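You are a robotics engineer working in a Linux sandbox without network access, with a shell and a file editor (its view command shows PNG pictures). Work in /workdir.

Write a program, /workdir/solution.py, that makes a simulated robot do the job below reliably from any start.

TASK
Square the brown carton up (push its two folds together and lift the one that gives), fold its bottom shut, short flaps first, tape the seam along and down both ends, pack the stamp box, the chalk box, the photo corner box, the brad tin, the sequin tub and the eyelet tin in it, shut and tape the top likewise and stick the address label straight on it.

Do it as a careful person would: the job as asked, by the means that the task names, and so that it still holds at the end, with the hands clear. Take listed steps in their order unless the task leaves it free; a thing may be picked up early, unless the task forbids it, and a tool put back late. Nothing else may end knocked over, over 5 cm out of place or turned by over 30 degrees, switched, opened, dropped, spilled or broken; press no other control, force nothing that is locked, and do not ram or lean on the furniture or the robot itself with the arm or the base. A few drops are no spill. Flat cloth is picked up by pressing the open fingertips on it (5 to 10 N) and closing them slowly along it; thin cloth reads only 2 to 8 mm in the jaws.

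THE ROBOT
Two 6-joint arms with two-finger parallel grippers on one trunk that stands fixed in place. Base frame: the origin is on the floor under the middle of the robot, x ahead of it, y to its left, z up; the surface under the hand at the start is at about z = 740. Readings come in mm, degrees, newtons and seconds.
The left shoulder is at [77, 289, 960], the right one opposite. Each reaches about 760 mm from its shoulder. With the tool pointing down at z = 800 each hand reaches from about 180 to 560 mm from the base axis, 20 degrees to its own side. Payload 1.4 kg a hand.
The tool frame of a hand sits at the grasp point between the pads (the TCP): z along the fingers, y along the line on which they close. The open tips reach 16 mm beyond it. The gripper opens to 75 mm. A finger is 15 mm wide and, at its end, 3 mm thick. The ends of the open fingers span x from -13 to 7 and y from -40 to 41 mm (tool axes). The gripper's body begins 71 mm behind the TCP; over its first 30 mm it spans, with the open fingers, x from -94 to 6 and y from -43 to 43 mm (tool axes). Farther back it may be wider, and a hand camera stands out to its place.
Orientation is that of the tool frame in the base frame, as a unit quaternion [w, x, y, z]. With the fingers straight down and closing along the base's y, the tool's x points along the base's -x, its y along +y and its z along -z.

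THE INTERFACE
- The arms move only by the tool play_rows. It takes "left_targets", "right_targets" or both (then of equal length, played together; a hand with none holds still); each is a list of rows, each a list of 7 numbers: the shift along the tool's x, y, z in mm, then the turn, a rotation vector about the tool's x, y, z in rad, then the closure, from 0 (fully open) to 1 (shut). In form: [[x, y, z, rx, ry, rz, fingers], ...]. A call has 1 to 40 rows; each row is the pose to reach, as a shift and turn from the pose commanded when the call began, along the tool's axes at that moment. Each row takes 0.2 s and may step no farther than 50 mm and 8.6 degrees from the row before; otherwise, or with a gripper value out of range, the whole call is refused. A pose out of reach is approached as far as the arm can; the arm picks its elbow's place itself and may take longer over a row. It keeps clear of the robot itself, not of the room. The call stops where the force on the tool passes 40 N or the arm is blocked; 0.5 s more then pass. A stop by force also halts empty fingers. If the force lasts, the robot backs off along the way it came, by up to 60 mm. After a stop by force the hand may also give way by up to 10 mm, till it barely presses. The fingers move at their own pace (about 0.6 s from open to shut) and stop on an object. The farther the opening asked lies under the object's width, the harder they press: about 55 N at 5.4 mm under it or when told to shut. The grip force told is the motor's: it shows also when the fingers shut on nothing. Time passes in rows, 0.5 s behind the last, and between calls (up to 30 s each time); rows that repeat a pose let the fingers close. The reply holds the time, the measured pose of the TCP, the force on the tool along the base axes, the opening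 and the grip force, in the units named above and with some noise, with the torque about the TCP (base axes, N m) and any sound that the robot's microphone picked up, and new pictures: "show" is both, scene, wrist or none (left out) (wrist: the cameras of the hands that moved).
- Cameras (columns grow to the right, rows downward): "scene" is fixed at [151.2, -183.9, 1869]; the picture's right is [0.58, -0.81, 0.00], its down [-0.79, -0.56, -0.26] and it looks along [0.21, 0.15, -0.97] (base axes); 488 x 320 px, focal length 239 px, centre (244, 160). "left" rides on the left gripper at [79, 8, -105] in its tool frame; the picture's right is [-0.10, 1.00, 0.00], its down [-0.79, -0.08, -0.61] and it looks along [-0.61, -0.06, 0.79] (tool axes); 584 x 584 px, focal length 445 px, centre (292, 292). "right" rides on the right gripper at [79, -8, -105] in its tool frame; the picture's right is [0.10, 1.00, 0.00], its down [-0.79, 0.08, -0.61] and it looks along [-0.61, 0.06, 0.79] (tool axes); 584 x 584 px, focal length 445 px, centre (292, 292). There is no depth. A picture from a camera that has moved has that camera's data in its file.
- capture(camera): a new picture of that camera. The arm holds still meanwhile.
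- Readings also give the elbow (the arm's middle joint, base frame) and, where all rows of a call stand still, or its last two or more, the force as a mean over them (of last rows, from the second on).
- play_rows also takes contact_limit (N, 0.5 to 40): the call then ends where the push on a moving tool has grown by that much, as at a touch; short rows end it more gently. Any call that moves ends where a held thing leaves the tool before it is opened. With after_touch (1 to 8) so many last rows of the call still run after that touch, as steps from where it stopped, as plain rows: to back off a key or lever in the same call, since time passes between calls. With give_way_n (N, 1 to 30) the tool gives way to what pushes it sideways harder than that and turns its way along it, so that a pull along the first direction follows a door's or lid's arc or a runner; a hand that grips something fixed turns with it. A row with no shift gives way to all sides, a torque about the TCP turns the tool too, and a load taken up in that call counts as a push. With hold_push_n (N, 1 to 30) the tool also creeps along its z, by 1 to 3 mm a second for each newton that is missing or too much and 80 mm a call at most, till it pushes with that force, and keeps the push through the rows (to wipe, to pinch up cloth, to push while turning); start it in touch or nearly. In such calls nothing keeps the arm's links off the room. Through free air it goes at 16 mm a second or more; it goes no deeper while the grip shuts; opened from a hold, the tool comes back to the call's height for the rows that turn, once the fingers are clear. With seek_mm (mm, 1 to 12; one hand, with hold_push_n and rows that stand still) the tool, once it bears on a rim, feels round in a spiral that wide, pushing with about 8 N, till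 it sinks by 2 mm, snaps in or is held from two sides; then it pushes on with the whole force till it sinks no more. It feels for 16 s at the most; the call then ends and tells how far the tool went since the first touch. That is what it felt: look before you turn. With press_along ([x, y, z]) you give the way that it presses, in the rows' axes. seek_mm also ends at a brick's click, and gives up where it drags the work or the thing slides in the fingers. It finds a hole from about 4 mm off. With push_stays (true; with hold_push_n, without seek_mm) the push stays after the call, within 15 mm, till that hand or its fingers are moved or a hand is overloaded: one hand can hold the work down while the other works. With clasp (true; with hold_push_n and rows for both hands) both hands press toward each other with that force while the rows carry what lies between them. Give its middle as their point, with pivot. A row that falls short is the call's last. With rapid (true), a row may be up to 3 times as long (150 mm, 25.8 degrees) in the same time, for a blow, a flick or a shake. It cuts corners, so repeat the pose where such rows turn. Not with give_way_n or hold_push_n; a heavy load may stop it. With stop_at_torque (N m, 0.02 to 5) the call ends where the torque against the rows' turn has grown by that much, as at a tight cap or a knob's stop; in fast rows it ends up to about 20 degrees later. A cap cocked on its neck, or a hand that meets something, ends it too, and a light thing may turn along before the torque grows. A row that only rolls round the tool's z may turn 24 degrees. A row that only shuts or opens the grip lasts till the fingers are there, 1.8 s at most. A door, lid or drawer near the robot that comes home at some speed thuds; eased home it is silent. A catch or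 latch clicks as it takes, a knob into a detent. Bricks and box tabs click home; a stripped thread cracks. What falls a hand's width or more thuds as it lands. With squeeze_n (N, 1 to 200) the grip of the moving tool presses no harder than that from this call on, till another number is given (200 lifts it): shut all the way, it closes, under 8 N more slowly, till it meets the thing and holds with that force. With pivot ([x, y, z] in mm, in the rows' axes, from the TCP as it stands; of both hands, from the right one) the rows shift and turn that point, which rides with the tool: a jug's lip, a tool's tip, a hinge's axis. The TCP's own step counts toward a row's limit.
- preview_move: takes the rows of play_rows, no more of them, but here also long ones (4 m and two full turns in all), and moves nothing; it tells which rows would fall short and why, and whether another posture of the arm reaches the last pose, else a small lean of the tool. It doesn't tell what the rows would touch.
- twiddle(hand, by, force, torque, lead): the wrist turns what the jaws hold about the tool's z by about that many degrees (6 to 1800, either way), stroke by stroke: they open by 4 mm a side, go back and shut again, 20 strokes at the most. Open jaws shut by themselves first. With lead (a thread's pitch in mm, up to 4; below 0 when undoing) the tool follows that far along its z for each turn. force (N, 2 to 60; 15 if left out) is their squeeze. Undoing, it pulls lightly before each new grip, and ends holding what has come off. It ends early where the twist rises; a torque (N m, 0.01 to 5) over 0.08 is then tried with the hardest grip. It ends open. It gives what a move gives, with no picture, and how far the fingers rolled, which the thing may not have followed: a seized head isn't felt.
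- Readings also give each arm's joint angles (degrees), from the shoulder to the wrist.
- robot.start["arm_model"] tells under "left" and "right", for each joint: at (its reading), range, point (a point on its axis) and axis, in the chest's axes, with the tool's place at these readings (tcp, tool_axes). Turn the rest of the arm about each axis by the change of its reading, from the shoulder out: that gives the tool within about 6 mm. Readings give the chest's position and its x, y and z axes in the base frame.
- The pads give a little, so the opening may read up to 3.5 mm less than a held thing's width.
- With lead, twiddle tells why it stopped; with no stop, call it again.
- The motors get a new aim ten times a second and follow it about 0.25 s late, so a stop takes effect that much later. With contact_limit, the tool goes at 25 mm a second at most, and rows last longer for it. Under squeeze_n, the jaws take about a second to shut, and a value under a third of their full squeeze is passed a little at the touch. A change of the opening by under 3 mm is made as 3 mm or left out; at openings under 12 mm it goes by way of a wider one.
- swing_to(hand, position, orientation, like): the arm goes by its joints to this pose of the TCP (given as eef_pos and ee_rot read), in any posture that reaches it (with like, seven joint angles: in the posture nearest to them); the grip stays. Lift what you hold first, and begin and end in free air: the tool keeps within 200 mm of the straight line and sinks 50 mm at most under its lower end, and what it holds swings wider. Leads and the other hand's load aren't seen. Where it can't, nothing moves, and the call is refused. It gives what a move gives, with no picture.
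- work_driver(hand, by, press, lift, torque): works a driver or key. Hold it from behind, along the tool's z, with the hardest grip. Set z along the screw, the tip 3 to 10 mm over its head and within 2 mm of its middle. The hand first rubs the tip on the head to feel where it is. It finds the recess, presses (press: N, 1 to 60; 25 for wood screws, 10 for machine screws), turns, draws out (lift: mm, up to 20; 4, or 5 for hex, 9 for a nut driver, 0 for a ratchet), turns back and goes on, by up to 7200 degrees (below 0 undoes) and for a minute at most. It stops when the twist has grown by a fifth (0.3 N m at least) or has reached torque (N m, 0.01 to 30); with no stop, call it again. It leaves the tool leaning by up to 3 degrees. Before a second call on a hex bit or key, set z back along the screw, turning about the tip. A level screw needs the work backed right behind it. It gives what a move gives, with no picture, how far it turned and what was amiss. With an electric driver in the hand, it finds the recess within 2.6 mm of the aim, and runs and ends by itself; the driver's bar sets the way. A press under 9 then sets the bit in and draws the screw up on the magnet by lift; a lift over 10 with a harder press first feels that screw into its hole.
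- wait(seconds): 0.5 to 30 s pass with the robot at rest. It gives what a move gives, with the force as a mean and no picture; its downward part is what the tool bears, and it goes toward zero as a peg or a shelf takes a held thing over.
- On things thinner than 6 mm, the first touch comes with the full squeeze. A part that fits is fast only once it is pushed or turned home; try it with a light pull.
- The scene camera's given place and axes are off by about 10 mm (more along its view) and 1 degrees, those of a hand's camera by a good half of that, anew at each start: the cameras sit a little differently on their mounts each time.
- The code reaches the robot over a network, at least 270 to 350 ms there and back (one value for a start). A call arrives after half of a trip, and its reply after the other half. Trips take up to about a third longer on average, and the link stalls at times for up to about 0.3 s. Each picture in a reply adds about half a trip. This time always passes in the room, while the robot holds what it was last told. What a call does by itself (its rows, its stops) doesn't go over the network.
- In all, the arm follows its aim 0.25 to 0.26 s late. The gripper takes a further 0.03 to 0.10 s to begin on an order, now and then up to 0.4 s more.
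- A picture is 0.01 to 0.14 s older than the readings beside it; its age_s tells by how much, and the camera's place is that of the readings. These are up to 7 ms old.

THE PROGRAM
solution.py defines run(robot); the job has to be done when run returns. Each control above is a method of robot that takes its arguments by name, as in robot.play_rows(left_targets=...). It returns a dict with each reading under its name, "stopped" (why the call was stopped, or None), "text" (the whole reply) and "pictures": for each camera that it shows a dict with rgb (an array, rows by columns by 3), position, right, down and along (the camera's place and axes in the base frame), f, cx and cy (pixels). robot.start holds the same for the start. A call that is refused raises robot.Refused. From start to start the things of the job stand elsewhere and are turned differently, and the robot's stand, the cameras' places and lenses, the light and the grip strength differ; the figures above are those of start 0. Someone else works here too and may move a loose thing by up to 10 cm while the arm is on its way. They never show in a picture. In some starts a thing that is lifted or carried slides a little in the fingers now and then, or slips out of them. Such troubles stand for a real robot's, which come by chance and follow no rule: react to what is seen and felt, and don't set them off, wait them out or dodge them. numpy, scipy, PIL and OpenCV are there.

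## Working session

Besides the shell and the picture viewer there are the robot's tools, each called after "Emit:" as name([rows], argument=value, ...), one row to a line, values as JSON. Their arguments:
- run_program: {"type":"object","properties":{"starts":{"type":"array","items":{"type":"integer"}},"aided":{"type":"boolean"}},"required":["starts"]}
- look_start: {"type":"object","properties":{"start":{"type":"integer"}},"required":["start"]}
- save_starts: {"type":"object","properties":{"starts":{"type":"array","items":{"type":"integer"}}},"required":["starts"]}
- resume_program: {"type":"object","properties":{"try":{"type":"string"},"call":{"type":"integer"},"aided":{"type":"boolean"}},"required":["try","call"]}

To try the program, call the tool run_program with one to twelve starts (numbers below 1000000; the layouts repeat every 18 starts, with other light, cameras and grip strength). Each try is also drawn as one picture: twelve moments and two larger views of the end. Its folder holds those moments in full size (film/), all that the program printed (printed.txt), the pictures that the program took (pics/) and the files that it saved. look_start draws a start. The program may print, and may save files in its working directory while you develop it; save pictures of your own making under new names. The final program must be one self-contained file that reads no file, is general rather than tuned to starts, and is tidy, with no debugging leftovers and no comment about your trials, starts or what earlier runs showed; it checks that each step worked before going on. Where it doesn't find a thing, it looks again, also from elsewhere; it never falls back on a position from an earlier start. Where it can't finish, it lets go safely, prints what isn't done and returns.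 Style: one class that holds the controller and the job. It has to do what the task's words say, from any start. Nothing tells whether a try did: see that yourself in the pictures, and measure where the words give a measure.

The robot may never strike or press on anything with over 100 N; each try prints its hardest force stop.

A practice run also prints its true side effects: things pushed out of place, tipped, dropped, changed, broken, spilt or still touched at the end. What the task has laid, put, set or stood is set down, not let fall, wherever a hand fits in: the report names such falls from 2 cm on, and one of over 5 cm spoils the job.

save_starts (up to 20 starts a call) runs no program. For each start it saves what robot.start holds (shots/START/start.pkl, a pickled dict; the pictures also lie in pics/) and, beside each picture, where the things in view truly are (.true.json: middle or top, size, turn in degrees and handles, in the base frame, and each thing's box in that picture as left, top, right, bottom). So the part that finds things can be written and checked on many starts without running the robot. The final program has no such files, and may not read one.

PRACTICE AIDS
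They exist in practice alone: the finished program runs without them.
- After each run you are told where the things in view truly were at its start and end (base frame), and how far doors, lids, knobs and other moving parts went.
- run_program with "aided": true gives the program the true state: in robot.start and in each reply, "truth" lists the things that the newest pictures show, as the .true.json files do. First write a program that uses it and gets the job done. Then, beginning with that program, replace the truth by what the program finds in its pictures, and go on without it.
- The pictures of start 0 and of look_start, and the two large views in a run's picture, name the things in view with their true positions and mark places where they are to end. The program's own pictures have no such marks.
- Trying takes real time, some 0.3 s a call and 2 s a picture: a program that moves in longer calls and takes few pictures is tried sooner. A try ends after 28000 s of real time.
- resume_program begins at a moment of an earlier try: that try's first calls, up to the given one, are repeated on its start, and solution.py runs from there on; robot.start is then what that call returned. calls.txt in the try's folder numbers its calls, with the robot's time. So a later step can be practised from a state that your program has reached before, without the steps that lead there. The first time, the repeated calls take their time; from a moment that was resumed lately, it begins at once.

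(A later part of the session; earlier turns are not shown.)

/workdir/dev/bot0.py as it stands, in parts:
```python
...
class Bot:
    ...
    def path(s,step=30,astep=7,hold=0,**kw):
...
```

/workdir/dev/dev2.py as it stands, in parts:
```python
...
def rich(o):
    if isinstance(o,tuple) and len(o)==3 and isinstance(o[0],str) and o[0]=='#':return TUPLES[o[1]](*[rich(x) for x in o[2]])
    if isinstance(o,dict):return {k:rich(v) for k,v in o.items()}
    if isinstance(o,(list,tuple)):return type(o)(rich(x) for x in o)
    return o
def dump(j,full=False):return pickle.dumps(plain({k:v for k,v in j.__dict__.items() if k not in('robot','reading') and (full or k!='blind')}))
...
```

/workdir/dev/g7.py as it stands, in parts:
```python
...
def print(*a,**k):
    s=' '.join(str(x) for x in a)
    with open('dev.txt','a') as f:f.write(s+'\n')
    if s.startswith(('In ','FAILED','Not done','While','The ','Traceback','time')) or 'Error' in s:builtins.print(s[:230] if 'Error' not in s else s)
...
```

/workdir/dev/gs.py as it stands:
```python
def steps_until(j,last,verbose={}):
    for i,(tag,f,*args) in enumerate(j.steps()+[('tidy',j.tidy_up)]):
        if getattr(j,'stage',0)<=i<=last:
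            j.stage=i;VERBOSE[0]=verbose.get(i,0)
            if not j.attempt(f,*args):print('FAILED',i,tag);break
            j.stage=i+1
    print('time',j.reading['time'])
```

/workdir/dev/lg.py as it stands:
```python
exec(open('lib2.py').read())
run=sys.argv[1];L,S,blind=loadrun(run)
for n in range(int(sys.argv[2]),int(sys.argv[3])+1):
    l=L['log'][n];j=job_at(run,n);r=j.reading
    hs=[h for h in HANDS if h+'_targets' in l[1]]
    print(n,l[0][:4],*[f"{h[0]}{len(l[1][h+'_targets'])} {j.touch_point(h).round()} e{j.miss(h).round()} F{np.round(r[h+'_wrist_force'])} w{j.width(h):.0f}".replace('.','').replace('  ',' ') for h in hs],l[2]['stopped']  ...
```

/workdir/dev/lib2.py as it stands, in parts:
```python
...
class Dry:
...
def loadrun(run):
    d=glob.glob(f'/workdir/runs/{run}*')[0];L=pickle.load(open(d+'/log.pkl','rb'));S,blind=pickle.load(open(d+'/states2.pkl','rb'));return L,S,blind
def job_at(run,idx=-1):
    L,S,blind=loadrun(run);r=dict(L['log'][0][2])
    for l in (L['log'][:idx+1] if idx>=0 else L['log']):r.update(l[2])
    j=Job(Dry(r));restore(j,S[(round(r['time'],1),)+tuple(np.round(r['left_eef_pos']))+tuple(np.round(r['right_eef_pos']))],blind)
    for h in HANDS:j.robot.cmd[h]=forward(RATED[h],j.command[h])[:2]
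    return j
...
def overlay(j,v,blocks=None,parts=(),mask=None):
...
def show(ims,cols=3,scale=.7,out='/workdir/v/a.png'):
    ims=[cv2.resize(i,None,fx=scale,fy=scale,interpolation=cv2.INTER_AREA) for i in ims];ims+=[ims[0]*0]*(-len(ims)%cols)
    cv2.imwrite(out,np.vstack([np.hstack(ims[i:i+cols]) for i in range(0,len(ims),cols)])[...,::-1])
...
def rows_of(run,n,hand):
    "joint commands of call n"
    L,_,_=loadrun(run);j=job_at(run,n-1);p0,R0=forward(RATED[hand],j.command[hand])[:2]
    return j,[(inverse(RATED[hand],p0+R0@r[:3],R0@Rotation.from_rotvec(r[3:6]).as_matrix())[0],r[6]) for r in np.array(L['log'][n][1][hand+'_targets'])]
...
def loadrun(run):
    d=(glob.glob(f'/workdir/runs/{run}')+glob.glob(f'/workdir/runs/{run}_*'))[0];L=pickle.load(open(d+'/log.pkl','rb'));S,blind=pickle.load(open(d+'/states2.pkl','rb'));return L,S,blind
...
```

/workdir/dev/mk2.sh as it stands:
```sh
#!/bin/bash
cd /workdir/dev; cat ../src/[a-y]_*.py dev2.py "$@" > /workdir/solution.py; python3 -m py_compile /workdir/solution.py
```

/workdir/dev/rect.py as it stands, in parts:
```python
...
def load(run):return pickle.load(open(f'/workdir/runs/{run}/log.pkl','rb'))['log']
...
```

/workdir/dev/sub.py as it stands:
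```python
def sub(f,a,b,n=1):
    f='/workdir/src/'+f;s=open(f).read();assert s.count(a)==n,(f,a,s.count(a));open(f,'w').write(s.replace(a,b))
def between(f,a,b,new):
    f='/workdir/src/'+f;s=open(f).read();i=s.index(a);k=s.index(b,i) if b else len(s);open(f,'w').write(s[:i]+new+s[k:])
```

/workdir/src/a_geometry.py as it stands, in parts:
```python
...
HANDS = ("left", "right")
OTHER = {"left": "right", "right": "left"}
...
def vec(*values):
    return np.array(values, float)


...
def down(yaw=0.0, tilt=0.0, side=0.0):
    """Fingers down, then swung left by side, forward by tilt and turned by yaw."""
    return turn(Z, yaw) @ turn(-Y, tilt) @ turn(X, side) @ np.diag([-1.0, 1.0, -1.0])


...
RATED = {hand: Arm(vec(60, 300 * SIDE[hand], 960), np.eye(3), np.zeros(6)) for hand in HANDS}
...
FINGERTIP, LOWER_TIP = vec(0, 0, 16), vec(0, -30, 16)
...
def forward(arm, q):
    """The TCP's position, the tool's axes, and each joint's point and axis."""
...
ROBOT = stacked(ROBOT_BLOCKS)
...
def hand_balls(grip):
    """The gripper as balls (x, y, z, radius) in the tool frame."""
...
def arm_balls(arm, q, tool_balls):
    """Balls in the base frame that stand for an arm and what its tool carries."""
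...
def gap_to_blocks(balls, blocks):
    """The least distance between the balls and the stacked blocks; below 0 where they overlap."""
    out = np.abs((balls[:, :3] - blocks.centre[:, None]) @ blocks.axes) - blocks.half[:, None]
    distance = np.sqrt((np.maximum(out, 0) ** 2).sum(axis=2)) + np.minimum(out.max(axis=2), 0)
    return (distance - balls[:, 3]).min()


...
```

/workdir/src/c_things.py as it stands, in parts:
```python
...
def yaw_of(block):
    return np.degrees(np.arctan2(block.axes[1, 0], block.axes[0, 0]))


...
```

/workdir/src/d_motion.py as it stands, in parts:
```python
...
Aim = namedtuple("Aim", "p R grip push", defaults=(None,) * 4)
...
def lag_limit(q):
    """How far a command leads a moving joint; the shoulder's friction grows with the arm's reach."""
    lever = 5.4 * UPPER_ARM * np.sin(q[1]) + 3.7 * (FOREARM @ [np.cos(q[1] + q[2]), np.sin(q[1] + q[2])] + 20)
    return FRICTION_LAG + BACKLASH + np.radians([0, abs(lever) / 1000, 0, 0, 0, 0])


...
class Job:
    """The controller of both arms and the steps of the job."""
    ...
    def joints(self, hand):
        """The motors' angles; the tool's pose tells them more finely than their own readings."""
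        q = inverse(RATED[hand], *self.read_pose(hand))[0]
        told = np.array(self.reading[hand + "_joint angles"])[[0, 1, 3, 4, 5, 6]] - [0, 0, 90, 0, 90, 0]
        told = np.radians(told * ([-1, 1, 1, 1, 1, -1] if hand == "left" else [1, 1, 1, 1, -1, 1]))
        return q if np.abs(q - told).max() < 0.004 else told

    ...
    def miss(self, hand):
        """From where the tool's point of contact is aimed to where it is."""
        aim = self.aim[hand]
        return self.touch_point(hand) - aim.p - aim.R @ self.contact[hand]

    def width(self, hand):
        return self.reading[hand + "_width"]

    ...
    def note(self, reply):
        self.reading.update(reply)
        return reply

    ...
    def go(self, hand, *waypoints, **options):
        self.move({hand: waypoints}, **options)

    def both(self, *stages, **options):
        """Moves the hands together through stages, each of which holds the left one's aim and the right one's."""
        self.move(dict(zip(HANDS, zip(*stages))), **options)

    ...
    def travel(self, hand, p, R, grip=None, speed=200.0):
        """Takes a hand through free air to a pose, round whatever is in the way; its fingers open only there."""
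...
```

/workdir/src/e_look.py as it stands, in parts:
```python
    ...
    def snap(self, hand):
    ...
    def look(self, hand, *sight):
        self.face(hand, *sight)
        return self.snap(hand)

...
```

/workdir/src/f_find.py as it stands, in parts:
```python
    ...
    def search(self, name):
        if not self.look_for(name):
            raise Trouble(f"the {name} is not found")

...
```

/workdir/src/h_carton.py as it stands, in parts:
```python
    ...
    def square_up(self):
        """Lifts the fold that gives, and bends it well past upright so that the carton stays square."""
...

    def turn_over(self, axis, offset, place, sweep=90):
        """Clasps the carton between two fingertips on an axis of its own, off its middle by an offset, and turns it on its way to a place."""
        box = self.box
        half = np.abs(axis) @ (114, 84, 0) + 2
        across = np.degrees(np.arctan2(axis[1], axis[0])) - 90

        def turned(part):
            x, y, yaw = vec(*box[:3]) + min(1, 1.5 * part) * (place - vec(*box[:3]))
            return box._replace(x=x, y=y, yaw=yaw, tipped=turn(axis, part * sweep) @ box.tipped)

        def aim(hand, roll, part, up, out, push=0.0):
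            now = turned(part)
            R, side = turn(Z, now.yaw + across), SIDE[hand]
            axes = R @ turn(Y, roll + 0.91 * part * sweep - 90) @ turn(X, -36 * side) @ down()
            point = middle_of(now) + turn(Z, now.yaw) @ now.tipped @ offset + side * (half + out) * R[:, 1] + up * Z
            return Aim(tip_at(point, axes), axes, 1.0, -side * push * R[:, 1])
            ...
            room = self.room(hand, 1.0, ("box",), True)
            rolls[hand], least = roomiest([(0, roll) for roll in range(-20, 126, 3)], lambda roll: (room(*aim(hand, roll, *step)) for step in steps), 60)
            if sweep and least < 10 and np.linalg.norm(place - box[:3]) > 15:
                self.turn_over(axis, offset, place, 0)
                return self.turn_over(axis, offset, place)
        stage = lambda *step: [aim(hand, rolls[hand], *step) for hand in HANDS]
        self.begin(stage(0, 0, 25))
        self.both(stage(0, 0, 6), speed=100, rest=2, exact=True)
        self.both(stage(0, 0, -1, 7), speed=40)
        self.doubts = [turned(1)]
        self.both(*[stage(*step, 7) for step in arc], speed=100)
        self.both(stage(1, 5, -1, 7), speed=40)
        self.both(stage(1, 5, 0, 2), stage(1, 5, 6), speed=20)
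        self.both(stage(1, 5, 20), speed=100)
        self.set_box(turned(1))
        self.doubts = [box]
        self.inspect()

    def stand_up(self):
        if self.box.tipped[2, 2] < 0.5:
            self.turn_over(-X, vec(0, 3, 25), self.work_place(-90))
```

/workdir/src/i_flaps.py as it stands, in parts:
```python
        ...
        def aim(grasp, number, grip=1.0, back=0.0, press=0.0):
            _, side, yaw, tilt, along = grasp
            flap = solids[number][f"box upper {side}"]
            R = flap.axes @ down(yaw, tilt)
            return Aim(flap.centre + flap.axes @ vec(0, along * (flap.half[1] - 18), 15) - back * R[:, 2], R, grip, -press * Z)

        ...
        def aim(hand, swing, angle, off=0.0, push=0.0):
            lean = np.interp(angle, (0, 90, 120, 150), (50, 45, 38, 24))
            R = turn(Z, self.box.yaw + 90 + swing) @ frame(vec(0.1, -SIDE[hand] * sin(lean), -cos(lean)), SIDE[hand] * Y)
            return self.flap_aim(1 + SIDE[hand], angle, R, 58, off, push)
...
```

Emit:
resume_program(try="116_start3", call=133, aided=true)

```text
start 3: the program ran to its end; ended at 431 s after 44 calls; force stops 0; side effects: none; picture: runs/119_start3/film.png
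truly, at the start (base frame, mm): brown carton middle [294.0, 114.0, 743.0], turned -80.0 degrees; stamp box middle [389.0, -346.0, 755.0], turned -177.0 degrees; brown carton inside top [250.0, 106.0, 825.0], turned -80.0 degrees; chalk box middle [588.0, -211.0, 751.0], turned -75.0 degrees; photo corner box middle [292.0, -281.0, 757.0], turned -161.0 degrees; brad tin middle [242.0, -440.0, 752.0], turned 110.0 degrees; sequin tub middle [332.0, -457.0, 759.0], turned 123.0 degrees; eyelet tin middle [638.0, 382.0, 755.0], turned 112.0 degrees; address label middle [489.0, -401.0, 815.0], turned -88.0 degrees; brown carton back wall middle [321.0, -44.0, 753.0], turned to 178.0 degrees (shut 90.0, open 0.0); brown carton back bottom flap middle [231.0, -59.0, 753.0], turned to 0.0 degrees (shut 90.0, open 0.0); brown carton front bottom flap middle [204.0, 98.0, 743.0], turned to 0.0 degrees (shut 90.0, open 0.0); brown carton left wall middle [289.0, 144.0, 750.0], turned to 2.0 degrees (shut 90.0, open 0.0); brown carton left bottom flap middle [203.0, 129.0, 750.0], turned to 0.0 degrees (shut 90.0, open 0.0); brown carton right wall middle [327.0, -74.0, 746.0], turned to 2.0 degrees (shut 90.0, open 0.0); brown carton back top flap middle [411.0, -28.0, 753.0], turned to 0.0 degrees (shut 90.0, open 0.0)
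truly, at the end (base frame, mm): brown carton middle [426.0, 27.0, 743.0], turned -92.0 degrees; stamp box middle [389.0, -346.0, 755.0], turned -177.0 degrees; chalk box middle [484.0, -270.0, 751.0], turned -30.0 degrees; photo corner box middle [292.0, -281.0, 757.0], turned -161.0 degrees; brad tin middle [242.0, -440.0, 752.0], turned 110.0 degrees; sequin tub middle [332.0, -457.0, 759.0], turned 123.0 degrees; eyelet tin middle [638.0, 382.0, 755.0], turned 112.0 degrees; address label middle [489.0, -401.0, 815.0], turned -88.0 degrees; brown carton right bottom flap middle [334.0, -95.0, 823.0], turned to 0.1 degrees (shut 90.0, open 0.0); brown carton left bottom flap middle [341.0, 128.0, 824.0], turned to 0.0 degrees (shut 90.0, open 0.0); brown carton right wall middle [422.0, -98.0, 824.0], turned to 80.0 degrees (shut 90.0, open 0.0); brown carton left wall middle [429.0, 125.0, 824.0], turned to 80.0 degrees (shut 90.0, open 0.0); brown carton right top flap middle [509.0, -101.0, 823.0], turned to 0.1 degrees (shut 90.0, open 0.0); brown carton left top flap middle [516.0, 122.0, 824.0], turned to 1.2 degrees (shut 90.0, open 0.0); brown carton back bottom flap middle [334.0, 3.0, 905.0], turned to 0.0 degrees (shut 90.0, open 0.0); brown carton back wall middle [425.0, 0.0, 905.0], turned to 100.0 degrees (shut 90.0, open 0.0)
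truly, parts that move: brown carton back wall turns from 90 (shut) to 0 (open) degrees: 178 at the start, 89.2 to 178 on the way, 100 at the end; brown carton back bottom flap turns from 90 (shut) to 0 (open) degrees: 0 at the start, 0 to 0 on the way, 0 at the end; brown carton front bottom flap turns from 90 (shut) to 0 (open) degrees: 0 at the start, 0 to 0.8 on the way, 0.8 at the end; brown carton left wall turns from 90 (shut) to 0 (open) degrees: 2 at the start, 2 to 90.8 on the way, 80 at the end; brown carton left bottom flap turns from 90 (shut) to 0 (open) degrees: 0 at the start, 0 to 0 on the way, 0 at the end; brown carton right wall turns from 90 (shut) to 0 (open) degrees: 2 at the start, 2 to 90.8 on the way, 80 at the end; brown carton back top flap turns from 90 (shut) to 0 (open) degrees: 0 at the start, 0 to 0 on the way, 0 at the end; brown carton right bottom flap turns from 90 (shut) to 0 (open) degrees: 0.1 at the start, 0.1 to 0.1 on the way, 0.1 at the end
state 0.0 /workdir/runs/118_start3/states2.pkl
F3 d0 on  l[390. 129. 833.]F7 r[382. -97. 836.]F-8 W89/91 B [410.  17. 743.] 0
     up  l[390. 129. 852.]F2 r[384. -97. 857.]F-4 W89/91 B [411.  17. 743.] 0
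F4 d-10 on  l[384. 126. 824.]F6 r[379. -99. 835.]F-8 W88/92 B [416.  15. 744.] 1
     up  l[387. 126. 845.]F5 r[378. -99. 853.]F-4 W88/92 B [414.  13. 748.] 2
F5.5 d-10 on  l[381. 127. 823.]F8 r[381. -98. 839.]F-9 W90/90 B [417.  14. 743.] 0
     up  l[385. 127. 842.]F5 r[381. -98. 859.]F-5 W90/90 B [408.  12. 758.] 7
F7 d-10 on  l[382. 126. 825.]F8 r[381. -97. 841.]F-10 W90/90 B [421.  12. 744.] 1
     up  l[385. 127. 845.]F7 r[382. -97. 861.]F-8 W91/89 B [410.  11. 760.] 8
F4 d0 on  l[388. 127. 834.]F6 r[383. -99. 836.]F-8 W89/91 B [424.  13. 744.] 0
     up  l[389. 127. 853.]F4 r[383. -99. 854.]F-3 W89/91 B [412.  13. 757.] 7
F5.5 d0 on  l[385. 126. 832.]F8 r[382. -98. 835.]F-9 W88/92 B [426.  15. 744.] 0
     up  l[388. 125. 851.]F5 r[381. -99. 853.]F-6 W89/91 B [417.  12. 756.] 6
F4 d10 on  l[386. 126. 836.]F6 r[382. -99. 831.]F-7 W88/92 B [427.  15. 743.] 0
     up  l[387. 125. 859.]F4 r[384. -98. 852.]F-4 W80/100  [427.  20. 753.] 5
```

```bash
cd /workdir/dev; python3 - <<'E'
from sub import *
sub('h_carton.py','''    def turn_over(self, axis, offset, place, sweep=90):
        """Clasps the carton between two fingertips on an axis of its own, off its middle by an offset, and turns it on its way to a place."""
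        box = self.box
''','''    def turn_over(self, axis, offset, place, sweep=90):
        """Clasps the carton between two fingertips on an axis of its own, off its middle by an offset, and turns it on its way to a place.

        While both its ends are open it tends to fold flat again, so the fingertips are set askew against that and press less.
        """
        box = self.box
        askew, squeeze = (-4.5 * Y, 5.5) if max(*box.upper, *box.lower) < 45 else (0, 7)
''')
sub('h_carton.py',"now.tipped @ offset + side","now.tipped @ (offset + side * askew) + side")
sub('h_carton.py',"self.both(stage(0, 0, -1, 7), speed=40)","self.both(stage(0, 0, -1, squeeze), speed=40)")
sub('h_carton.py',"stage(*step, 7) for step in arc","stage(*step, squeeze) for step in arc")
sub('h_carton.py',"self.both(stage(1, 5, -1, 7), speed=40)","self.both(stage(1, 5, -1, squeeze), speed=40)")
sub('h_carton.py','''        if self.box.tipped[2, 2] < 0.5:
            self.turn_over''','''        if self.box.tipped[2, 2] < 0.5:
            if self.box.skew < 78:
                self.square_up()
            self.turn_over''')
E
python3 lg.py 116_start5 351 360;python3 lg.py 116_start5 366 376; echo; python3 lg.py 116_start9 375 382; python3 - <<'E'
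exec(open('lib2.py').read())
for run,n,name in (('116_start5',355,'stamp box'),('116_start9',378,'brad tin')):
    L,S,b=loadrun(run);j=job_at(run,n);print([v[0] for v in L['views'] if n-10<v[0]<n+45])
    T={t['name']:t for l in L['log'][:n+5] for t in l[2].get('truth',[])}
    for k,v in j.blocks.items():
        if not k.startswith(('box','table')):print(' ',k,v.centre.round(),round(yaw_of(v)),T.get(k,{}).get('centre'),T.get(k,{}).get('yaw'))
E
```

```text
351 play l13 [257 338 951] e[-2 -2 2] F[ 7 -0 2] w74 
352 play r12 [ 364 -347 836] e[-0 0 -0] F[0 0 3] w70 
353 capt 
354 play r7 [ 357 -341 786] e[-0 0 -0] F[ 1 -0 3] w70 
355 play r7 [ 369 -340 758] e[-2 -2 4] F[-3 0 2] w70 
356 play r6 [ 372 -342 758] e[ 1 -4 4] F[-2 -1 4] w34 
357 play l2 [255 338 950] e[ 0 0 -0] F[7 0 2] w74 r2 [ 372 -342 758] e[ 2 -5 4] F[-1 -1 4] w34 
358 play l6 [255 338 950] e[-0 0 -0] F[5 0 0] w74 
359 play l2 [255 338 950] e[-0 0 -0] F[5 1 1] w74 
360 play r6 [ 365 -345 758] e[-9 -2 0] F[ 0 0 -2] w54 
366 play l12 [264 340 949] e[5 0 0] F[7 1 2] w74 
367 play r12 [ 365 -348 837] e[ -7 -10 13] F[-1 0 2] w70 
368 capt 
369 play r5 [ 374 -329 839] e[-0 0 0] F[ 7 -2 -1] w70 
370 capt 
371 play r7 [ 363 -336 788] e[-0 -0 -0] F[ 2 -0 6] w70 
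372 play r7 [ 354 -331 754] e[-18 -2  0] F[ 1 -3 4] w70 
373 play l2 [263 340 949] e[ 0 -0 0] F[6 0 2] w74 r2 [ 354 -332 754] e[-18 -3  0] F[ 0 -2 3] w70 
374 play l6 [263 340 949] e[ 0 0 -0] F[5 0 1] w74 
375 play l2 [263 340 949] e[ 0 0 -0] F[4 0 1] w74 
376 play r6 [ 345 -335 754] e[-10 -3  0] F[ 2 -0 -4] w74 

375 play r19 [ 438 -343 817] e[ 0 -0 0] F[0 0 4] w74 
376 capt 
377 play r6 [ 435 -338 779] e[-0 0 -0] F[-0 -0 3] w74 
378 play r6 [ 430 -338 767] e[-8 -1 18] F[-5 1 14] w74 
379 play l2 [252 342 951] e[-0 -0 -0] F[ 1 -0 -1] w74 r2 [ 430 -338 766] e[-8 -1 18] F[-6 1 13] w74 
380 play l6 [252 341 951] e[ 0 -0 -0] F[3 1 0] w74 
381 play l2 [252 341 951] e[ 0 -0 0] F[ 2 0 -0] w74 
382 play r6 [ 428 -337 766] e[-2 0 0] F[-0 1 6] w74 
[349, 350, 353, 364, 365, 368, 370, 380, 381, 384, 386, 396, 397]
  wall [ 500. -740. 1000.] 0 None None
  leaflet [ 774. -123.  860.] -8 None None
  feeder [ 653. -453.  778.] -5 None None
  stamp box [ 375. -324.  755.] 76 [386.0, -321.0, 763.0] 64.0
  chalk box [ 335. -432.  751.] 103 [336.0, -433.0, 751.0] -77.0
  brad tin [ 457. -379.  752.] 0 [458.0, -380.0, 752.0] -150.0
  sequin tub [ 598. -254.  759.] 0 [598.0, -255.0, 760.0] 132.0
  photo corner box [560. 350. 757.] 90 [560.0, 351.0, 757.0] 89.0
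  eyelet tin [620. 430. 755.] 30 [622.0, 432.0, 755.0] 174.0
  gun [352. 524. 769.] 90 None None
[376, 386, 387, 390, 400, 401, 404, 414, 415, 418]
  wall [ 500. -690. 1000.] 0 None None
  leaflet [713.  48. 860.] 8 None None
  feeder [ 586. -329.  778.] -17 None None
  brad tin [ 439. -328.  752.] 0 [441.0, -333.0, 752.0] 94.0
  sequin tub [ 423. -428.  759.] 0 [425.0, -429.0, 759.0] 6.0
  eyelet tin [540. 437. 755.] 0 [541.0, 438.0, 755.0] 102.0
  gun [326. 534. 769.] 100 None None
  stamp box [389.  85. 764.] 121 [393.0, 91.0, 764.0] 117.0
  chalk box [331.  55. 760.] 120 [335.0, 54.0, 760.0] -58.0
  photo corner box [369.  -9. 766.] -60 [370.0, -11.0, 764.0] -61.0
```

```bash
cd /workdir/dev; python3 - <<'E'
exec(open('lib2.py').read())
L,S,b=loadrun('116_start5');last=None
for n,l in enumerate(L['log']):
    for t in l[2].get('truth',[]):
        if t['name']=='stamp box':
            s=(t['centre'],t['yaw'],t.get('tilt'))
            if s!=last:print(n,s)
            last=s
ims=[]
for run,ns in (('116_start5',(353,370)),('116_start9',(376,390))):
    L,S,b=loadrun(run)
    for n,v,st,T in L['views']:
        if n in ns:
            j=job_at(run,n+1);ims.append(overlay(j,rich(v),{k:x for k,x in j.blocks.items() if k not in('table','wall')}))
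            p,R=j.aim['right'][:2];print(run,n,p,R[:,2]*100,R[:,1]*100)
show(ims,2,.8)
E
grep -n "clear_away\|park" ../runs/116_start5/dev.txt
```

```text
0 ([375.0, -326.0, 755.0], 76.0, 0)
355 ([396.0, -326.0, 763.0], 65.0, 90)
356 ([385.0, -321.0, 763.0], 62.0, 89)
357 ([386.0, -321.0, 763.0], 63.0, 89)
358 ([386.0, -321.0, 763.0], 64.0, 89)
360 ([386.0, -322.0, 763.0], 64.0, 90)
361 ([386.0, -322.0, 763.0], 63.0, 90)
371 ([391.0, -324.0, 766.0], 63.0, 105)
372 ([387.0, -317.0, 755.0], 24.0, 180)
376 ([386.0, -317.0, 755.0], 24.0, 180)
116_start5 353 [ 356.  -348.1  800.4] [  6.6  42.7 -90.2] [-97.2  23.2   3.9]
116_start5 370 [ 359.9 -342.   802.7] [ 17.3  38.2 -90.8] [-89.2  45.3   2. ]
116_start9 376 [ 436.8 -327.9  791. ] [-11.8 -62.2 -77.4] [ 98.5 -17.5  -1. ]
116_start9 390 [ 436.  -327.4  793.4] [-11.  -62.2 -77.6] [ 98.4 -17.8   0.3]
2:park_gun 33-44
3:clear_away['photo corner box'] 44-54
4:clear_away['eyelet tin'] 54-64
```

View /workdir/v/a.png

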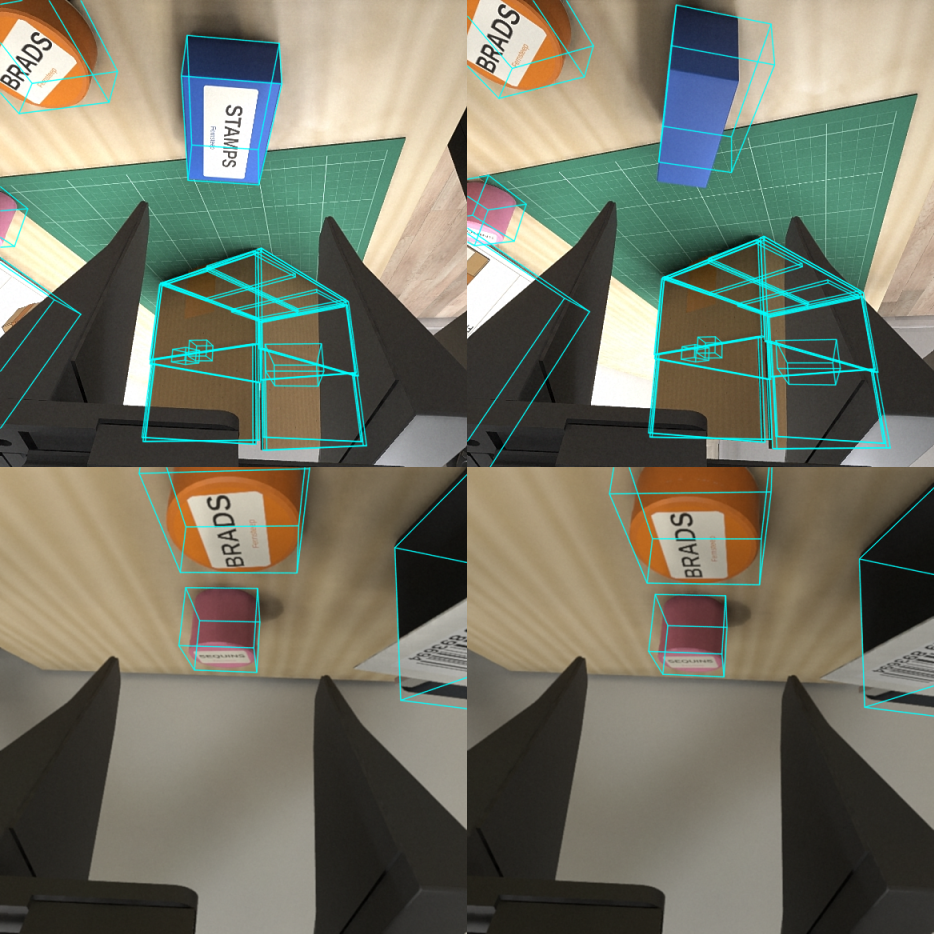

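```bash
cd /workdir/dev; python3 - <<'E'
exec(open('lib2.py').read())
for run,ns in (('116_start5',(352,354,355,367,369,371,372)),('116_start9',(375,377,378))):
    for n in ns:
        j=job_at(run,n);h='right';D=np.degrees
        print(n,'q',D(j.joints(h)),'cmd-q',D(j.command[h]-j.joints(h)),'lag',D(j.lag[h]),'trim',D(j.trim[h]))
    print(D(lag_limit(j.joints(h))))
E
```

```text
352 q [-14.4  17.   24.9  51.3  23.5 -91.6] cmd-q [-0.5  2.4  2.8 -5.5  4.3 -1.1] lag [-0.4  1.5  1.1 -1.4  1.2 -1. ] trim [-0.2  1.2  1.7 -1.7  1.7 -0.3]
354 q [-14.5  22.7  30.6  41.3  25.2 -92.8] cmd-q [ 0.4  3.2  2.2 -5.8  4.3 -0.3] lag [ 0.3  1.5  1.1 -1.4  1.2 -1. ] trim [ 0.2  1.7  1.3 -1.7  1.7  0.5]
355 q [-13.6  29.1  28.7  36.9  25.1 -91.4] cmd-q [ 0.8  3.3  0.7 -4.6  2.8  1.5] lag [ 0.4  1.6 -1.1 -1.4  1.2  1. ] trim [ 0.2  1.7  1.3 -1.7  1.7  0.5]
367 q [-14.4  17.   24.6  51.6  23.4 -92.1] cmd-q [-0.2  2.7  2.7 -5.6  4.4 -0.7] lag [-0.4  1.5  1.1 -1.4  1.2 -1. ] trim [0. 0. 0. 0. 0. 0.]
369 q [-10.7  14.8  26.9  45.6  23.  -79.8] cmd-q [ 0.  -0.1  3.4 -6.2  1.8  1.5] lag [ 0.4 -1.4  1.1 -1.4 -1.2  1. ] trim [-0.3  1.4  1.7 -1.7  1.7  0.7]
371 q [-13.   19.2  35.2  32.2  24.  -75.9] cmd-q [ 0.1  3.5  2.8 -5.9  4.6  1.8] lag [-0.4  1.4  1.1 -1.4  1.2  1. ] trim [ 0.3  1.7  1.7 -1.7  1.7  1. ]
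372 q [-11.8  25.2  36.2  27.9  23.  -74.7] cmd-q [ 1.3  3.5  1.9 -6.4  2.8  2.5] lag [ 0.4  1.5  1.  -1.4  0.5  1. ] trim [ 0.3  1.7  1.7 -1.7  1.7  1. ]
[0.4 1.5 1.1 1.4 1.2 1. ]
375 q [  6.1  35.7   4.5  59.6 -39.4 111.2] cmd-q [-0.   1.   1.3 -1.5 -1.1  1.1] lag [-0.4  1.9  1.1 -1.4 -1.2  1. ] trim [ 0.2 -0.6  0.5 -0.3 -0.1  0.2]
377 q [  7.2  39.6   7.9  53.1 -39.5 112.4] cmd-q [ 0.5  1.   1.2 -2.  -1.   0.9] lag [ 0.4  1.9  1.1 -1.4 -1.1  1. ] trim [ 0.2 -0.7  0.3 -0.8 -0.1  0.1]
378 q [  7.7  41.5   8.3  52.3 -40.4 112.7] cmd-q [ 0.1  3.3  1.2 -5.9 -0.   0.6] lag [ 0.4  1.9  1.1 -1.4 -1.1  1. ] trim [ 0.2 -0.7  0.3 -0.8 -0.1  0.1]
[0.4 1.9 1.1 1.4 1.2 1. ]
```

```bash
cd /workdir/dev; cat > g8.py <<'E'
def res(j,tag,h='right'):
    D=np.degrees;print(tag,j.robot.n,'miss',j.miss(h),'cmd-q-lag',D(j.command[h]-j.joints(h)-j.lag[h]),np.round(j.reading[h+'_wrist_force']))
def resync(j,h):
    p,R=forward(RATED[h],j.command[h])[:2];x,y,z,w=Rotation.from_matrix(R).as_quat()
    t=j.reading['time'];r=j.note(j.robot.swing_to(hand=h,position=list(p),orientation=[w,x,y,z],like=j.reading[h+'_joint angles']));print('swing',r['time']-t,r['stopped'],[l for l in r['text'].split('\n') if not l.startswith(('left','right','chest'))])
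def experiment(j):
    if 'chalk box' in j.blocks and j.blocks['chalk box'].centre[1]<-300:
        P=[(vec(360,-345,836),down(76,25)),(vec(420,-250,900),down(0,20)),(vec(360,-345,836),down(76,25))]
        for k in range(2):
            for p,R in P:j.travel('right',p,R);res(j,'at')
            resync(j,'right');res(j,'synced')
        return
    j.snap('right');res(j,'a');p=vec(438,-337,749)-j.aim['right'].R@FINGERTIP
    for up in (22,15,8,0):
        j.go('right',Aim(p+up*Z),speed=50,rest=3);res(j,up);j.snap('right')
    j.look('left',vec(441,-333,770),330,-70,35)
E
./mk2.sh gs.py g8.py; python3 - <<'E'
exec(open('lib2.py').read())
L,S,b=loadrun('116_start9');last={}
for n,l in enumerate(L['log']):
    for t in l[2].get('truth',[]):
        if t['name'] in('brad tin','sequin tub','address label'):
            s=(t['centre'],t['yaw'],t.get('tilt'))
            if s!=last.get(t['name']):print(n,t['name'],s)
            last[t['name']]=s
E
grep -n "TEXT.*reach" ../runs/116_start*/dev.txt | cut -c1-260
```

```text
0 brad tin ([441.0, -333.0, 752.0], 94.0, 0)
0 sequin tub ([425.0, -429.0, 759.0], 6.0, 0)
0 address label ([553.0, -318.0, 815.0], -107.0, 0)
380 address label ([553.0, -318.0, 816.0], -107.0, 0)
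383 brad tin ([437.0, -333.0, 752.0], 91.0, 0)
383 address label ([553.0, -318.0, 815.0], -107.0, 0)
395 address label ([553.0, -319.0, 815.0], -107.0, 0)
396 address label ([553.0, -319.0, 816.0], -107.0, 0)
397 address label ([553.0, -319.0, 815.0], -107.0, 0)
422 address label ([553.0, -319.0, 816.0], -107.0, 0)
425 address label ([553.0, -319.0, 815.0], -107.0, 0)
../runs/116_start2/dev.txt:85:  TEXT 303 right hand out of reach, approached as far as the arm can: row 10 (row 10: the arm would meet the robot's body; short by 11.0 mm and 1.0 degrees)
../runs/116_start2/dev.txt:88:  TEXT 314 right hand out of reach, approached as far as the arm can: row 10 (row 10: the arm would meet the robot's body; short by 6.0 mm and 1.0 degrees)
../runs/116_start2/dev.txt:91:  TEXT 325 right hand out of reach, approached as far as the arm can: row 10 (row 10: the arm would meet the robot's body; short by 7.0 mm and 1.0 degrees)
../runs/116_start2/dev.txt:94:  TEXT 336 right hand out of reach, approached as far as the arm can: row 10 (row 10: the arm would meet the robot's body; short by 9.0 mm and 1.0 degrees)
../runs/116_start5/dev.txt:19:  TEXT 172 right hand out of reach, approached as far as the arm can: row 1 (row 1: the arm can't take that pose from this posture; short by 0.0 mm and 3.0 degrees)
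../runs/116_start8/dev.txt:123:  TEXT 543 left hand out of reach, approached as far as the arm can: row 2 (row 2: the arm would meet the other arm; short by 8.0 mm and 2.0 degrees)
../runs/116_start8/dev.txt:125:  TEXT 544 left hand out of reach, approached as far as the arm can: row 1 (row 1: the arm would meet the other arm; short by 23.0 mm and 7.0 degrees)
../runs/116_start8/dev.txt:126:  TEXT 545 left hand out of reach, approached as far as the arm can: row 1 (row 1: the arm would meet the other arm; short by 19.0 mm and 4.0 degrees)
```

Emit:
resume_program(try="116_start5", call=351, aided=true)

```text
start 5: the program ran to its end; ended at 1044 s after 8 calls; force stops 0; side effects: none; picture: runs/120_start5/film.png
truly, at the start (base frame, mm): stamp box middle [375.0, -326.0, 755.0], turned 76.0 degrees; brown carton inside top [342.0, 30.0, 825.0], turned -101.0 degrees; chalk box middle [336.0, -433.0, 751.0], turned -77.0 degrees; photo corner box middle [589.0, 1.0, 758.0], turned -76.0 degrees; brad tin middle [458.0, -380.0, 752.0], turned -150.0 degrees; sequin tub middle [598.0, -255.0, 760.0], turned 132.0 degrees; eyelet tin middle [671.0, 257.0, 755.0], turned 134.0 degrees; address label middle [618.0, -450.0, 815.0], turned -94.0 degrees; red tape gun middle [421.0, 232.0, 769.0], turned 1.0 degrees; brown carton left bottom flap middle [306.0, 68.0, 750.0], turned to 0.0 degrees (shut 90.0, open 0.0); brown carton right wall middle [349.0, -165.0, 746.0], turned to 2.0 degrees (shut 90.0, open 0.0); brown carton left wall middle [391.0, 51.0, 750.0], turned to 2.0 degrees (shut 90.0, open 0.0); brown carton front bottom flap middle [296.0, 39.0, 743.0], turned to 0.0 degrees (shut 90.0, open 0.0); brown carton back bottom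 flap middle [265.0, -118.0, 753.0], turned to 0.0 degrees (shut 90.0, open 0.0); brown carton right top flap middle [435.0, -182.0, 746.0], turned to -0.0 degrees (shut 90.0, open 0.0); brown carton back wall middle [355.0, -135.0, 753.0], turned to 178.0 degrees (shut 90.0, open 0.0)
truly, at the end (base frame, mm): brown carton middle [323.0, -37.0, 794.0], turned 120.0 degrees; stamp box middle [375.0, -326.0, 755.0], turned 76.0 degrees; brown carton inside top [394.0, 3.0, 749.0], turned 120.0 degrees; chalk box middle [336.0, -433.0, 751.0], turned -77.0 degrees; photo corner box middle [560.0, 351.0, 757.0], turned 89.0 degrees; brad tin middle [458.0, -380.0, 752.0], turned -150.0 degrees; sequin tub middle [598.0, -255.0, 760.0], turned 132.0 degrees; eyelet tin middle [622.0, 432.0, 755.0], turned 174.0 degrees; address label middle [618.0, -450.0, 815.0], turned -94.0 degrees; brown carton right top flap middle [337.0, 103.0, 881.0], turned to 0.1 degrees (shut 90.0, open 0.0); brown carton left wall middle [449.0, -91.0, 794.0], turned to 87.6 degrees (shut 90.0, open 0.0); brown carton left top flap middle [448.0, -90.0, 881.0], turned to 0.9 degrees (shut 90.0, open 0.0); red tape gun middle [352.0, 524.0, 769.0], turned 89.0 degrees; brown carton left bottom flap middle [427.0, -56.0, 747.0], turned to 90.1 degrees (shut 90.0, open 0.0); brown carton front top flap middle [324.0, -37.0, 885.0], turned to 0.4 degrees (shut 90.0, open 0.0); label feeder middle [644.0, -452.0, 777.0], turned -94.0 degrees
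truly, parts that move: brown carton left bottom flap turns from 90 (shut) to 0 (open) degrees: 0 at the start, -0.3 to 153.3 on the way, 90.1 at the end; brown carton right wall turns from 90 (shut) to 0 (open) degrees: 2 at the start, 2 to 135 on the way, 87.6 at the end; brown carton left wall turns from 90 (shut) to 0 (open) degrees: 2 at the start, 2 to 135 on the way, 87.6 at the end; brown carton front bottom flap turns from 90 (shut) to 0 (open) degrees: 0 at the start, -1.9 to 90.4 on the way, 90.2 at the end; brown carton back bottom flap turns from 90 (shut) to 0 (open) degrees: 0 at the start, -1.4 to 90.3 on the way, 90 at the end; brown carton right top flap turns from 90 (shut) to 0 (open) degrees: -0 at the start, -0 to 0.1 on the way, 0.1 at the end; brown carton back wall turns from 90 (shut) to 0 (open) degrees: 178 at the start, 45 to 178 on the way, 92.4 at the end; brown carton back top flap turns from 90 (shut) to 0 (open) degrees: 0 at the start, -2.6 to 2.2 on the way, 0.3 at the end
state 1.0 /workdir/runs/116_start5/states2.pkl
at 1 miss [-5.8 -8.4 11.9] cmd-q-lag [-0.1  1.   1.7 -4.   3.1 -0.1] [-0.  0.  4.]
at 2 miss [-1.6 -4.5 12.4] cmd-q-lag [-0.8 -0.2  3.1 -4.3  2.7  0.6] [-2. -2. -3.]
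at 3 miss [-6.3 -8.8 12. ] cmd-q-lag [ 0.1  1.   1.7 -4.6  2.9  0.2] [1. 1. 2.]
swing 1.1000000000001364 None ['time: 1032.9']
synced 4 miss [-15.7   1.9  -1.6] cmd-q-lag [ 0.1 -0.3 -0.6 -3.1  0.4  0.3] [0. 1. 4.]
at 5 miss [-12.6   2.4  -1.8] cmd-q-lag [ 0.1 -0.3 -0.7 -2.3  0.1  0.3] [-1.  1.  4.]
at 6 miss [ 0.3 -0.4  1.4] cmd-q-lag [-0.   0.1 -0.   0.1  0.1 -0.1] [-1. -1. -3.]
at 7 miss [-2.1  1.5 -0.2] cmd-q-lag [-0.2 -0.  -0.6 -0.2 -0.  -0.2] [1. 1. 4.]
swing 1.0 None ['time: 1043.5']
synced 8 miss [-3.1  1.4 -1.8] cmd-q-lag [-0.  -0.2 -0.8 -0.1 -0.2  0.1] [-1.  2.  3.]
```

Emit:
resume_program(try="116_start9", call=377, aided=true)

```text
start 9: the program ran to its end; ended at 1133 s after 10 calls; force stops 0; side effects: swap label is still touched; picture: runs/121_start9/film.png
truly, at the start (base frame, mm): brown carton middle [346.0, 58.0, 743.0], turned -52.0 degrees; stamp box middle [277.0, -289.0, 755.0], turned -93.0 degrees; brown carton inside top [310.0, 31.0, 825.0], turned -52.0 degrees; chalk box middle [353.0, -326.0, 751.0], turned -87.0 degrees; photo corner box middle [440.0, -252.0, 758.0], turned 46.0 degrees; brad tin middle [441.0, -333.0, 752.0], turned 94.0 degrees; sequin tub middle [425.0, -429.0, 759.0], turned 6.0 degrees; eyelet tin middle [541.0, 438.0, 755.0], turned 102.0 degrees; address label middle [553.0, -318.0, 815.0], turned -107.0 degrees; brown carton left bottom flap middle [258.0, 28.0, 750.0], turned to 0.0 degrees (shut 90.0, open 0.0); brown carton front bottom flap middle [274.0, 2.0, 743.0], turned to 0.0 degrees (shut 90.0, open 0.0); brown carton left wall middle [327.0, 82.0, 750.0], turned to 2.0 degrees (shut 90.0, open 0.0); brown carton left top flap middle [396.0, 136.0, 750.0], turned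 to 0.0 degrees (shut 90.0, open 0.0); brown carton back bottom flap middle [373.0, -124.0, 753.0], turned to 0.0 degrees (shut 90.0, open 0.0); brown carton front top flap middle [417.0, 115.0, 743.0], turned to 0.0 degrees (shut 90.0, open 0.0); brown carton back wall middle [444.0, -67.0, 753.0], turned to 178.0 degrees (shut 90.0, open 0.0)
truly, at the end (base frame, mm): brown carton middle [321.0, -34.0, 794.0], turned 121.0 degrees; brown carton inside top [391.0, 8.0, 749.0], turned 121.0 degrees; photo corner box middle [370.0, -11.0, 764.0], turned -61.0 degrees; brad tin middle [441.0, -333.0, 752.0], turned 94.0 degrees; sequin tub middle [425.0, -429.0, 759.0], turned 6.0 degrees; eyelet tin middle [541.0, 438.0, 755.0], turned 102.0 degrees; address label middle [553.0, -318.0, 820.0], turned -107.0 degrees; label feeder middle [578.0, -326.0, 777.0], turned -107.0 degrees; brown carton left top flap middle [447.0, -84.0, 881.0], turned to 0.9 degrees (shut 90.0, open 0.0); brown carton front top flap middle [321.0, -34.0, 885.0], turned to 0.8 degrees (shut 90.0, open 0.0); brown carton left wall middle [447.0, -85.0, 794.0], turned to 87.6 degrees (shut 90.0, open 0.0); brown carton back top flap middle [458.0, 56.0, 885.0], turned to -0.9 degrees (shut 90.0, open 0.0); brown carton left bottom flap middle [425.0, -51.0, 747.0], turned to 89.8 degrees (shut 90.0, open 0.0); brown carton right top flap middle [332.0, 106.0, 881.0], turned to 0.5 degrees (shut 90.0, open 0.0); brown carton back wall middle [458.0, 56.0, 794.0], turned to 92.4 degrees (shut 90.0, open 0.0); brown carton front bottom flap middle [356.0, -13.0, 743.0], turned to 90.1 degrees (shut 90.0, open 0.0)
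truly, parts that move: brown carton left bottom flap turns from 90 (shut) to 0 (open) degrees: 0 at the start, 0 to 155.7 on the way, 89.8 at the end; brown carton front bottom flap turns from 90 (shut) to 0 (open) degrees: 0 at the start, -1.5 to 90.4 on the way, 90.1 at the end; brown carton left wall turns from 90 (shut) to 0 (open) degrees: 2 at the start, 2 to 135 on the way, 87.6 at the end; brown carton left top flap turns from 90 (shut) to 0 (open) degrees: 0 at the start, 0 to 3.8 on the way, 0.9 at the end; brown carton back bottom flap turns from 90 (shut) to 0 (open) degrees: 0 at the start, -1.3 to 90.4 on the way, 90 at the end; brown carton front top flap turns from 90 (shut) to 0 (open) degrees: 0 at the start, 0 to 2.4 on the way, 0.8 at the end; brown carton back wall turns from 90 (shut) to 0 (open) degrees: 178 at the start, 45 to 178 on the way, 92.4 at the end; brown carton back top flap turns from 90 (shut) to 0 (open) degrees: 0 at the start, -0.9 to 4.5 on the way, -0.9 at the end
state 0.0 /workdir/runs/116_start9/states2.pkl
a 1 miss [0.2 0.1 0.1] cmd-q-lag [ 0.1 -1.   0.2 -0.7  0.1 -0.1] [ 1. -1.  3.]
22 2 miss [-3.2 -0.9  6.5] cmd-q-lag [ 0.   0.4 -0.6 -1.2  0.5 -0.1] [-12.  -4.   4.]
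15 4 miss [-3.1 -1.  12.1] cmd-q-lag [-0.2  0.8 -0.2 -2.4  1.  -0.1] [-7. -2.  8.]
8 6 miss [-6.4 -0.5 13. ] cmd-q-lag [-0.4  0.8 -0.2 -3.4  1.1 -0.2] [-4.  0. 10.]
0 8 miss [-7.4 -0.8 18.4] cmd-q-lag [-0.4  1.5  0.  -4.5  1.1 -0.2] [-6.  0. 13.]
  TEXT 10 left hand out of reach, approached as far as the arm can: row 32 (row 32: the arm would meet the other arm; short by 44.0 mm and 7.0 degrees)
Traceback (most recent call last):
  File "solution.py", line 2141, in run
  File "solution.py", line 2199, in experiment
  File "solution.py", line 833, in look
  File "solution.py", line 830, in face
  File "solution.py", line 800, in travel
  File "solution.py", line 750, in go
  File "solution.py", line 747, in move
  File "solution.py", line 2171, in play
  File "solution.py", line 710, in play
<run_path>.Trouble: a move was stopped (a pose was out of reach)
```

```bash
cd /workdir/dev; cat > sc.py <<'E'
exec(open('lib2.py').read())
import os
out=[]
for d in sorted(glob.glob('/workdir/runs/1[0-9][0-9]_*')):
    if not os.path.exists(d+'/log.pkl'):continue
    try:L=pickle.load(open(d+'/log.pkl','rb'))
    except Exception:continue
    r={}
    for n,l in enumerate(L['log']):
        r.update(l[2])
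        for m in re.finditer(r"(left|right) hand out of reach.*?row (\d+) \(row \d+: (.*?); short by ([\d.]+) mm and ([\d.]+)",l[2].get('text','')):
            j=Job(Dry(dict(r)));out.append((os.path.basename(d),n,m[1],m[3],float(m[4]),float(m[5]),{h:j.joints(h) for h in HANDS},{h:1-j.width(h)/75 for h in HANDS}))
pickle.dump(out,open('cache/sc.pkl','wb'))
E
python3 sc.py; cat > sc2.py <<'E'
exec(open('lib2.py').read())
for run,n,h,why,mm,dg,q,g in pickle.load(open('cache/sc.pkl','rb')):
    B={k:arm_balls(RATED[k],q[k],hand_balls(round(g[k],2))) for k in HANDS};a,b=B[h],B[OTHER[h]]
    if 'other' in why:
        D=cdist(a[:,:3],b[:,:3])-a[:,3:]-b[:,3];i=np.unravel_index(D.argmin(),D.shape);print(run,n,h,'arm',mm,dg,round(D.min()),i)
    elif 'body' in why:
        up=np.vstack([a[-4:]+[0,0,0,15],[*(RATED[h].base+15*X),62]]);D=cdist(a[:-14,:3],up[:,:3])-a[:-14,3:]-up[:,3];i=np.unravel_index(D.argmin(),D.shape)
        gs=[gap_to_blocks(a[k:k+1],ROBOT) for k in range(len(a))];k=np.argmin(gs);print(run,n,h,'body',mm,dg,'blocks',round(gs[k]),k,a[k,:3].round(),'self',round(D.min()),i,np.degrees(q[h]).round())
    else:print(run,n,h,why[:30],mm,dg,np.degrees(q[h]).round())
E
python3 sc2.py | sed 's/np.int64//g'
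```

```text
104_start0 53 right body 2.0 6.0 blocks 45 42 [ 144. -314.  952.] self -11 ((41), (4)) [  6. -10.  54.  38.   3.  -7.]
107_start0 44 left body 10.0 2.0 blocks 22 42 [190. 135. 815.] self 81 ((36), (4)) [-45.   8.  83. -69.  33. -24.]
107_start0 53 left body 11.0 4.0 blocks 13 42 [183. 138. 823.] self 87 ((36), (4)) [-44.   1.  80. -54.  29. -25.]
107_start0 54 left body 5.0 2.0 blocks 14 42 [184. 136. 824.] self 87 ((36), (4)) [-44.   1.  80. -54.  28. -25.]
114_start5 189 right the arm can't take that pose f 0.0 3.0 [ 36.  24. -10.  50. -18.   2.]
114_start5 404 left arm 4.0 1.0 50 ((12), (49))
114_start5 405 left arm 17.0 5.0 50 ((12), (49))
114_start5 406 right joint 4 at its end (1 is at th 17.0 2.0 [ 19.   6.  -5.  86.  18. -34.]
114_start5 407 right joint 4 at its end (1 is at th 8.0 8.0 [ 20.   6.  -5.  86.  17. -33.]
114_start5 414 right arm 11.0 2.0 84 ((55), (0))
114_start5 416 left arm 26.0 6.0 85 ((12), (49))
114_start5 417 left arm 33.0 8.0 85 ((12), (49))
114_start5 418 left arm 34.0 8.0 84 ((12), (49))
114_start5 419 left arm 28.0 6.0 82 ((12), (49))
114_start5 420 left arm 19.0 5.0 77 ((12), (49))
116_start2 303 right body 11.0 1.0 blocks 26 26 [ 194. -325.  901.] self 58 ((41), (4)) [  4.  -1.  58.  41. -15. -52.]
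116_start2 314 right body 6.0 1.0 blocks 24 26 [ 193. -324.  902.] self 57 ((41), (4)) [  4.  -1.  58.  41. -15. -51.]
116_start2 325 right body 7.0 1.0 blocks 26 26 [ 194. -325.  902.] self 58 ((26), (4)) [  4.  -1.  58.  41. -15. -52.]
116_start2 336 right body 9.0 1.0 blocks 25 26 [ 193. -325.  905.] self 56 ((26), (4)) [  3.  -2.  58.  42. -15. -52.]
116_start5 172 right the arm can't take that pose f 0.0 3.0 [ 35.  24. -10.  49. -17.   0.]
116_start8 543 left arm 8.0 2.0 43 ((12), (50))
116_start8 544 left arm 23.0 7.0 44 ((12), (50))
116_start8 545 left arm 19.0 4.0 44 ((12), (50))
121_start9 10 left arm 44.0 7.0 38 ((7), (48))
```

```bash
cd /workdir/dev; cat > sc3.py <<'E'
exec(open('lib2.py').read())
for run,n,h,row in (('121_start9',10,'left',32),('116_start8',543,'left',2),('114_start5',404,'left',None)):
    L,_,_=loadrun(run);row=row or int(re.search(r'row (\d+)',L['log'][n][2]['text'])[1])
    j,rows=rows_of(run,n,h);o=OTHER[h]
    qo=rows_of(run,n,o)[1][row-1][0] if o+'_targets' in L['log'][n][1] else j.command[o]
    b=arm_balls(RATED[o],qo,hand_balls(j.aim[o].grip))
    for k in range(max(0,row-4),min(row+1,len(rows))):
        a=arm_balls(RATED[h],rows[k][0],hand_balls(rows[k][1]));D=cdist(a[:,:3],b[:,:3])-a[:,3:]-b[:,3]
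        print(run,k+1,'row' if k+1==row else '   ',[(int(D[:,c].argmin()),c,round(D[:,c].min())) for c in np.argsort(D.min(0))[:4].tolist()])
j,rows=rows_of('116_start5',172,'right');print(np.degrees(j.command['right']),np.degrees(j.joints('right')));print(*[np.degrees(r[0]) for r in rows[:3]],sep='\n');L,_,_=loadrun('116_start5');print(np.array(L['log'][172][1]['right_targets'][:2]).round(3).tolist())
for k in (169,170,171,172):print(k,L['log'][k][0],L['log'][k][2]['right_joint angles'])
E
python3 sc3.py
```

```text
121_start9 29     [(0, 50, 78), (1, 49, 80), (5, 48, 88), (0, 51, 88)]
121_start9 30     [(0, 50, 51), (0, 51, 56), (3, 49, 56), (7, 47, 58)]
121_start9 31     [(7, 48, 28), (7, 47, 36), (0, 51, 38), (6, 49, 39)]
121_start9 32 row [(7, 48, 22), (7, 49, 27), (7, 47, 39), (3, 50, 41)]
121_start9 33     [(31, 49, 39), (12, 45, 43), (30, 48, 44), (12, 52, 49)]
116_start8 1     [(0, 48, 32), (0, 49, 41), (0, 47, 45), (0, 50, 66)]
116_start8 2 row [(0, 48, 32), (0, 47, 39), (0, 49, 46), (0, 46, 63)]
116_start8 3     [(0, 48, 32), (0, 47, 39), (0, 49, 46), (0, 46, 63)]
114_start5 1     [(0, 48, 28), (0, 49, 33), (0, 47, 44), (0, 50, 57)]
114_start5 2 row [(0, 48, 26), (0, 49, 37), (0, 47, 39), (0, 50, 64)]
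114_start5 3     [(0, 48, 26), (0, 49, 37), (0, 47, 39), (0, 50, 64)]
[ 34.6  21.9  -9.4  47.2 -15.8   1.2] [ 35.   23.8  -9.9  48.4 -17.2   0.3]
[ 34.6  21.9  -9.4  47.2 -15.8   1.2]
[ 34.6  21.9  -9.4  47.2 -15.8   1.2]
[ 34.6  21.9  -9.4  47.2 -15.8   1.2]
[[0.0, 0.0, 0.0, 0.0, 0.0, 0.0, 0.5], [0.0, 0.0, 0.0, 0.0, 0.0, 0.0, 0.5]]
169 play_rows [27.6, 22.5, 0.0, 81.4, 47.3, 91.0, 0.8]
170 play_rows [47.5, 33.4, 0.0, 76.5, 50.4, 136.0, -0.3]
171 play_rows [35.0, 23.9, 0.0, 80.0, 48.5, 107.1, 0.3]
172 play_rows [35.1, 24.0, 0.0, 80.0, 48.6, 107.2, 0.2]
```

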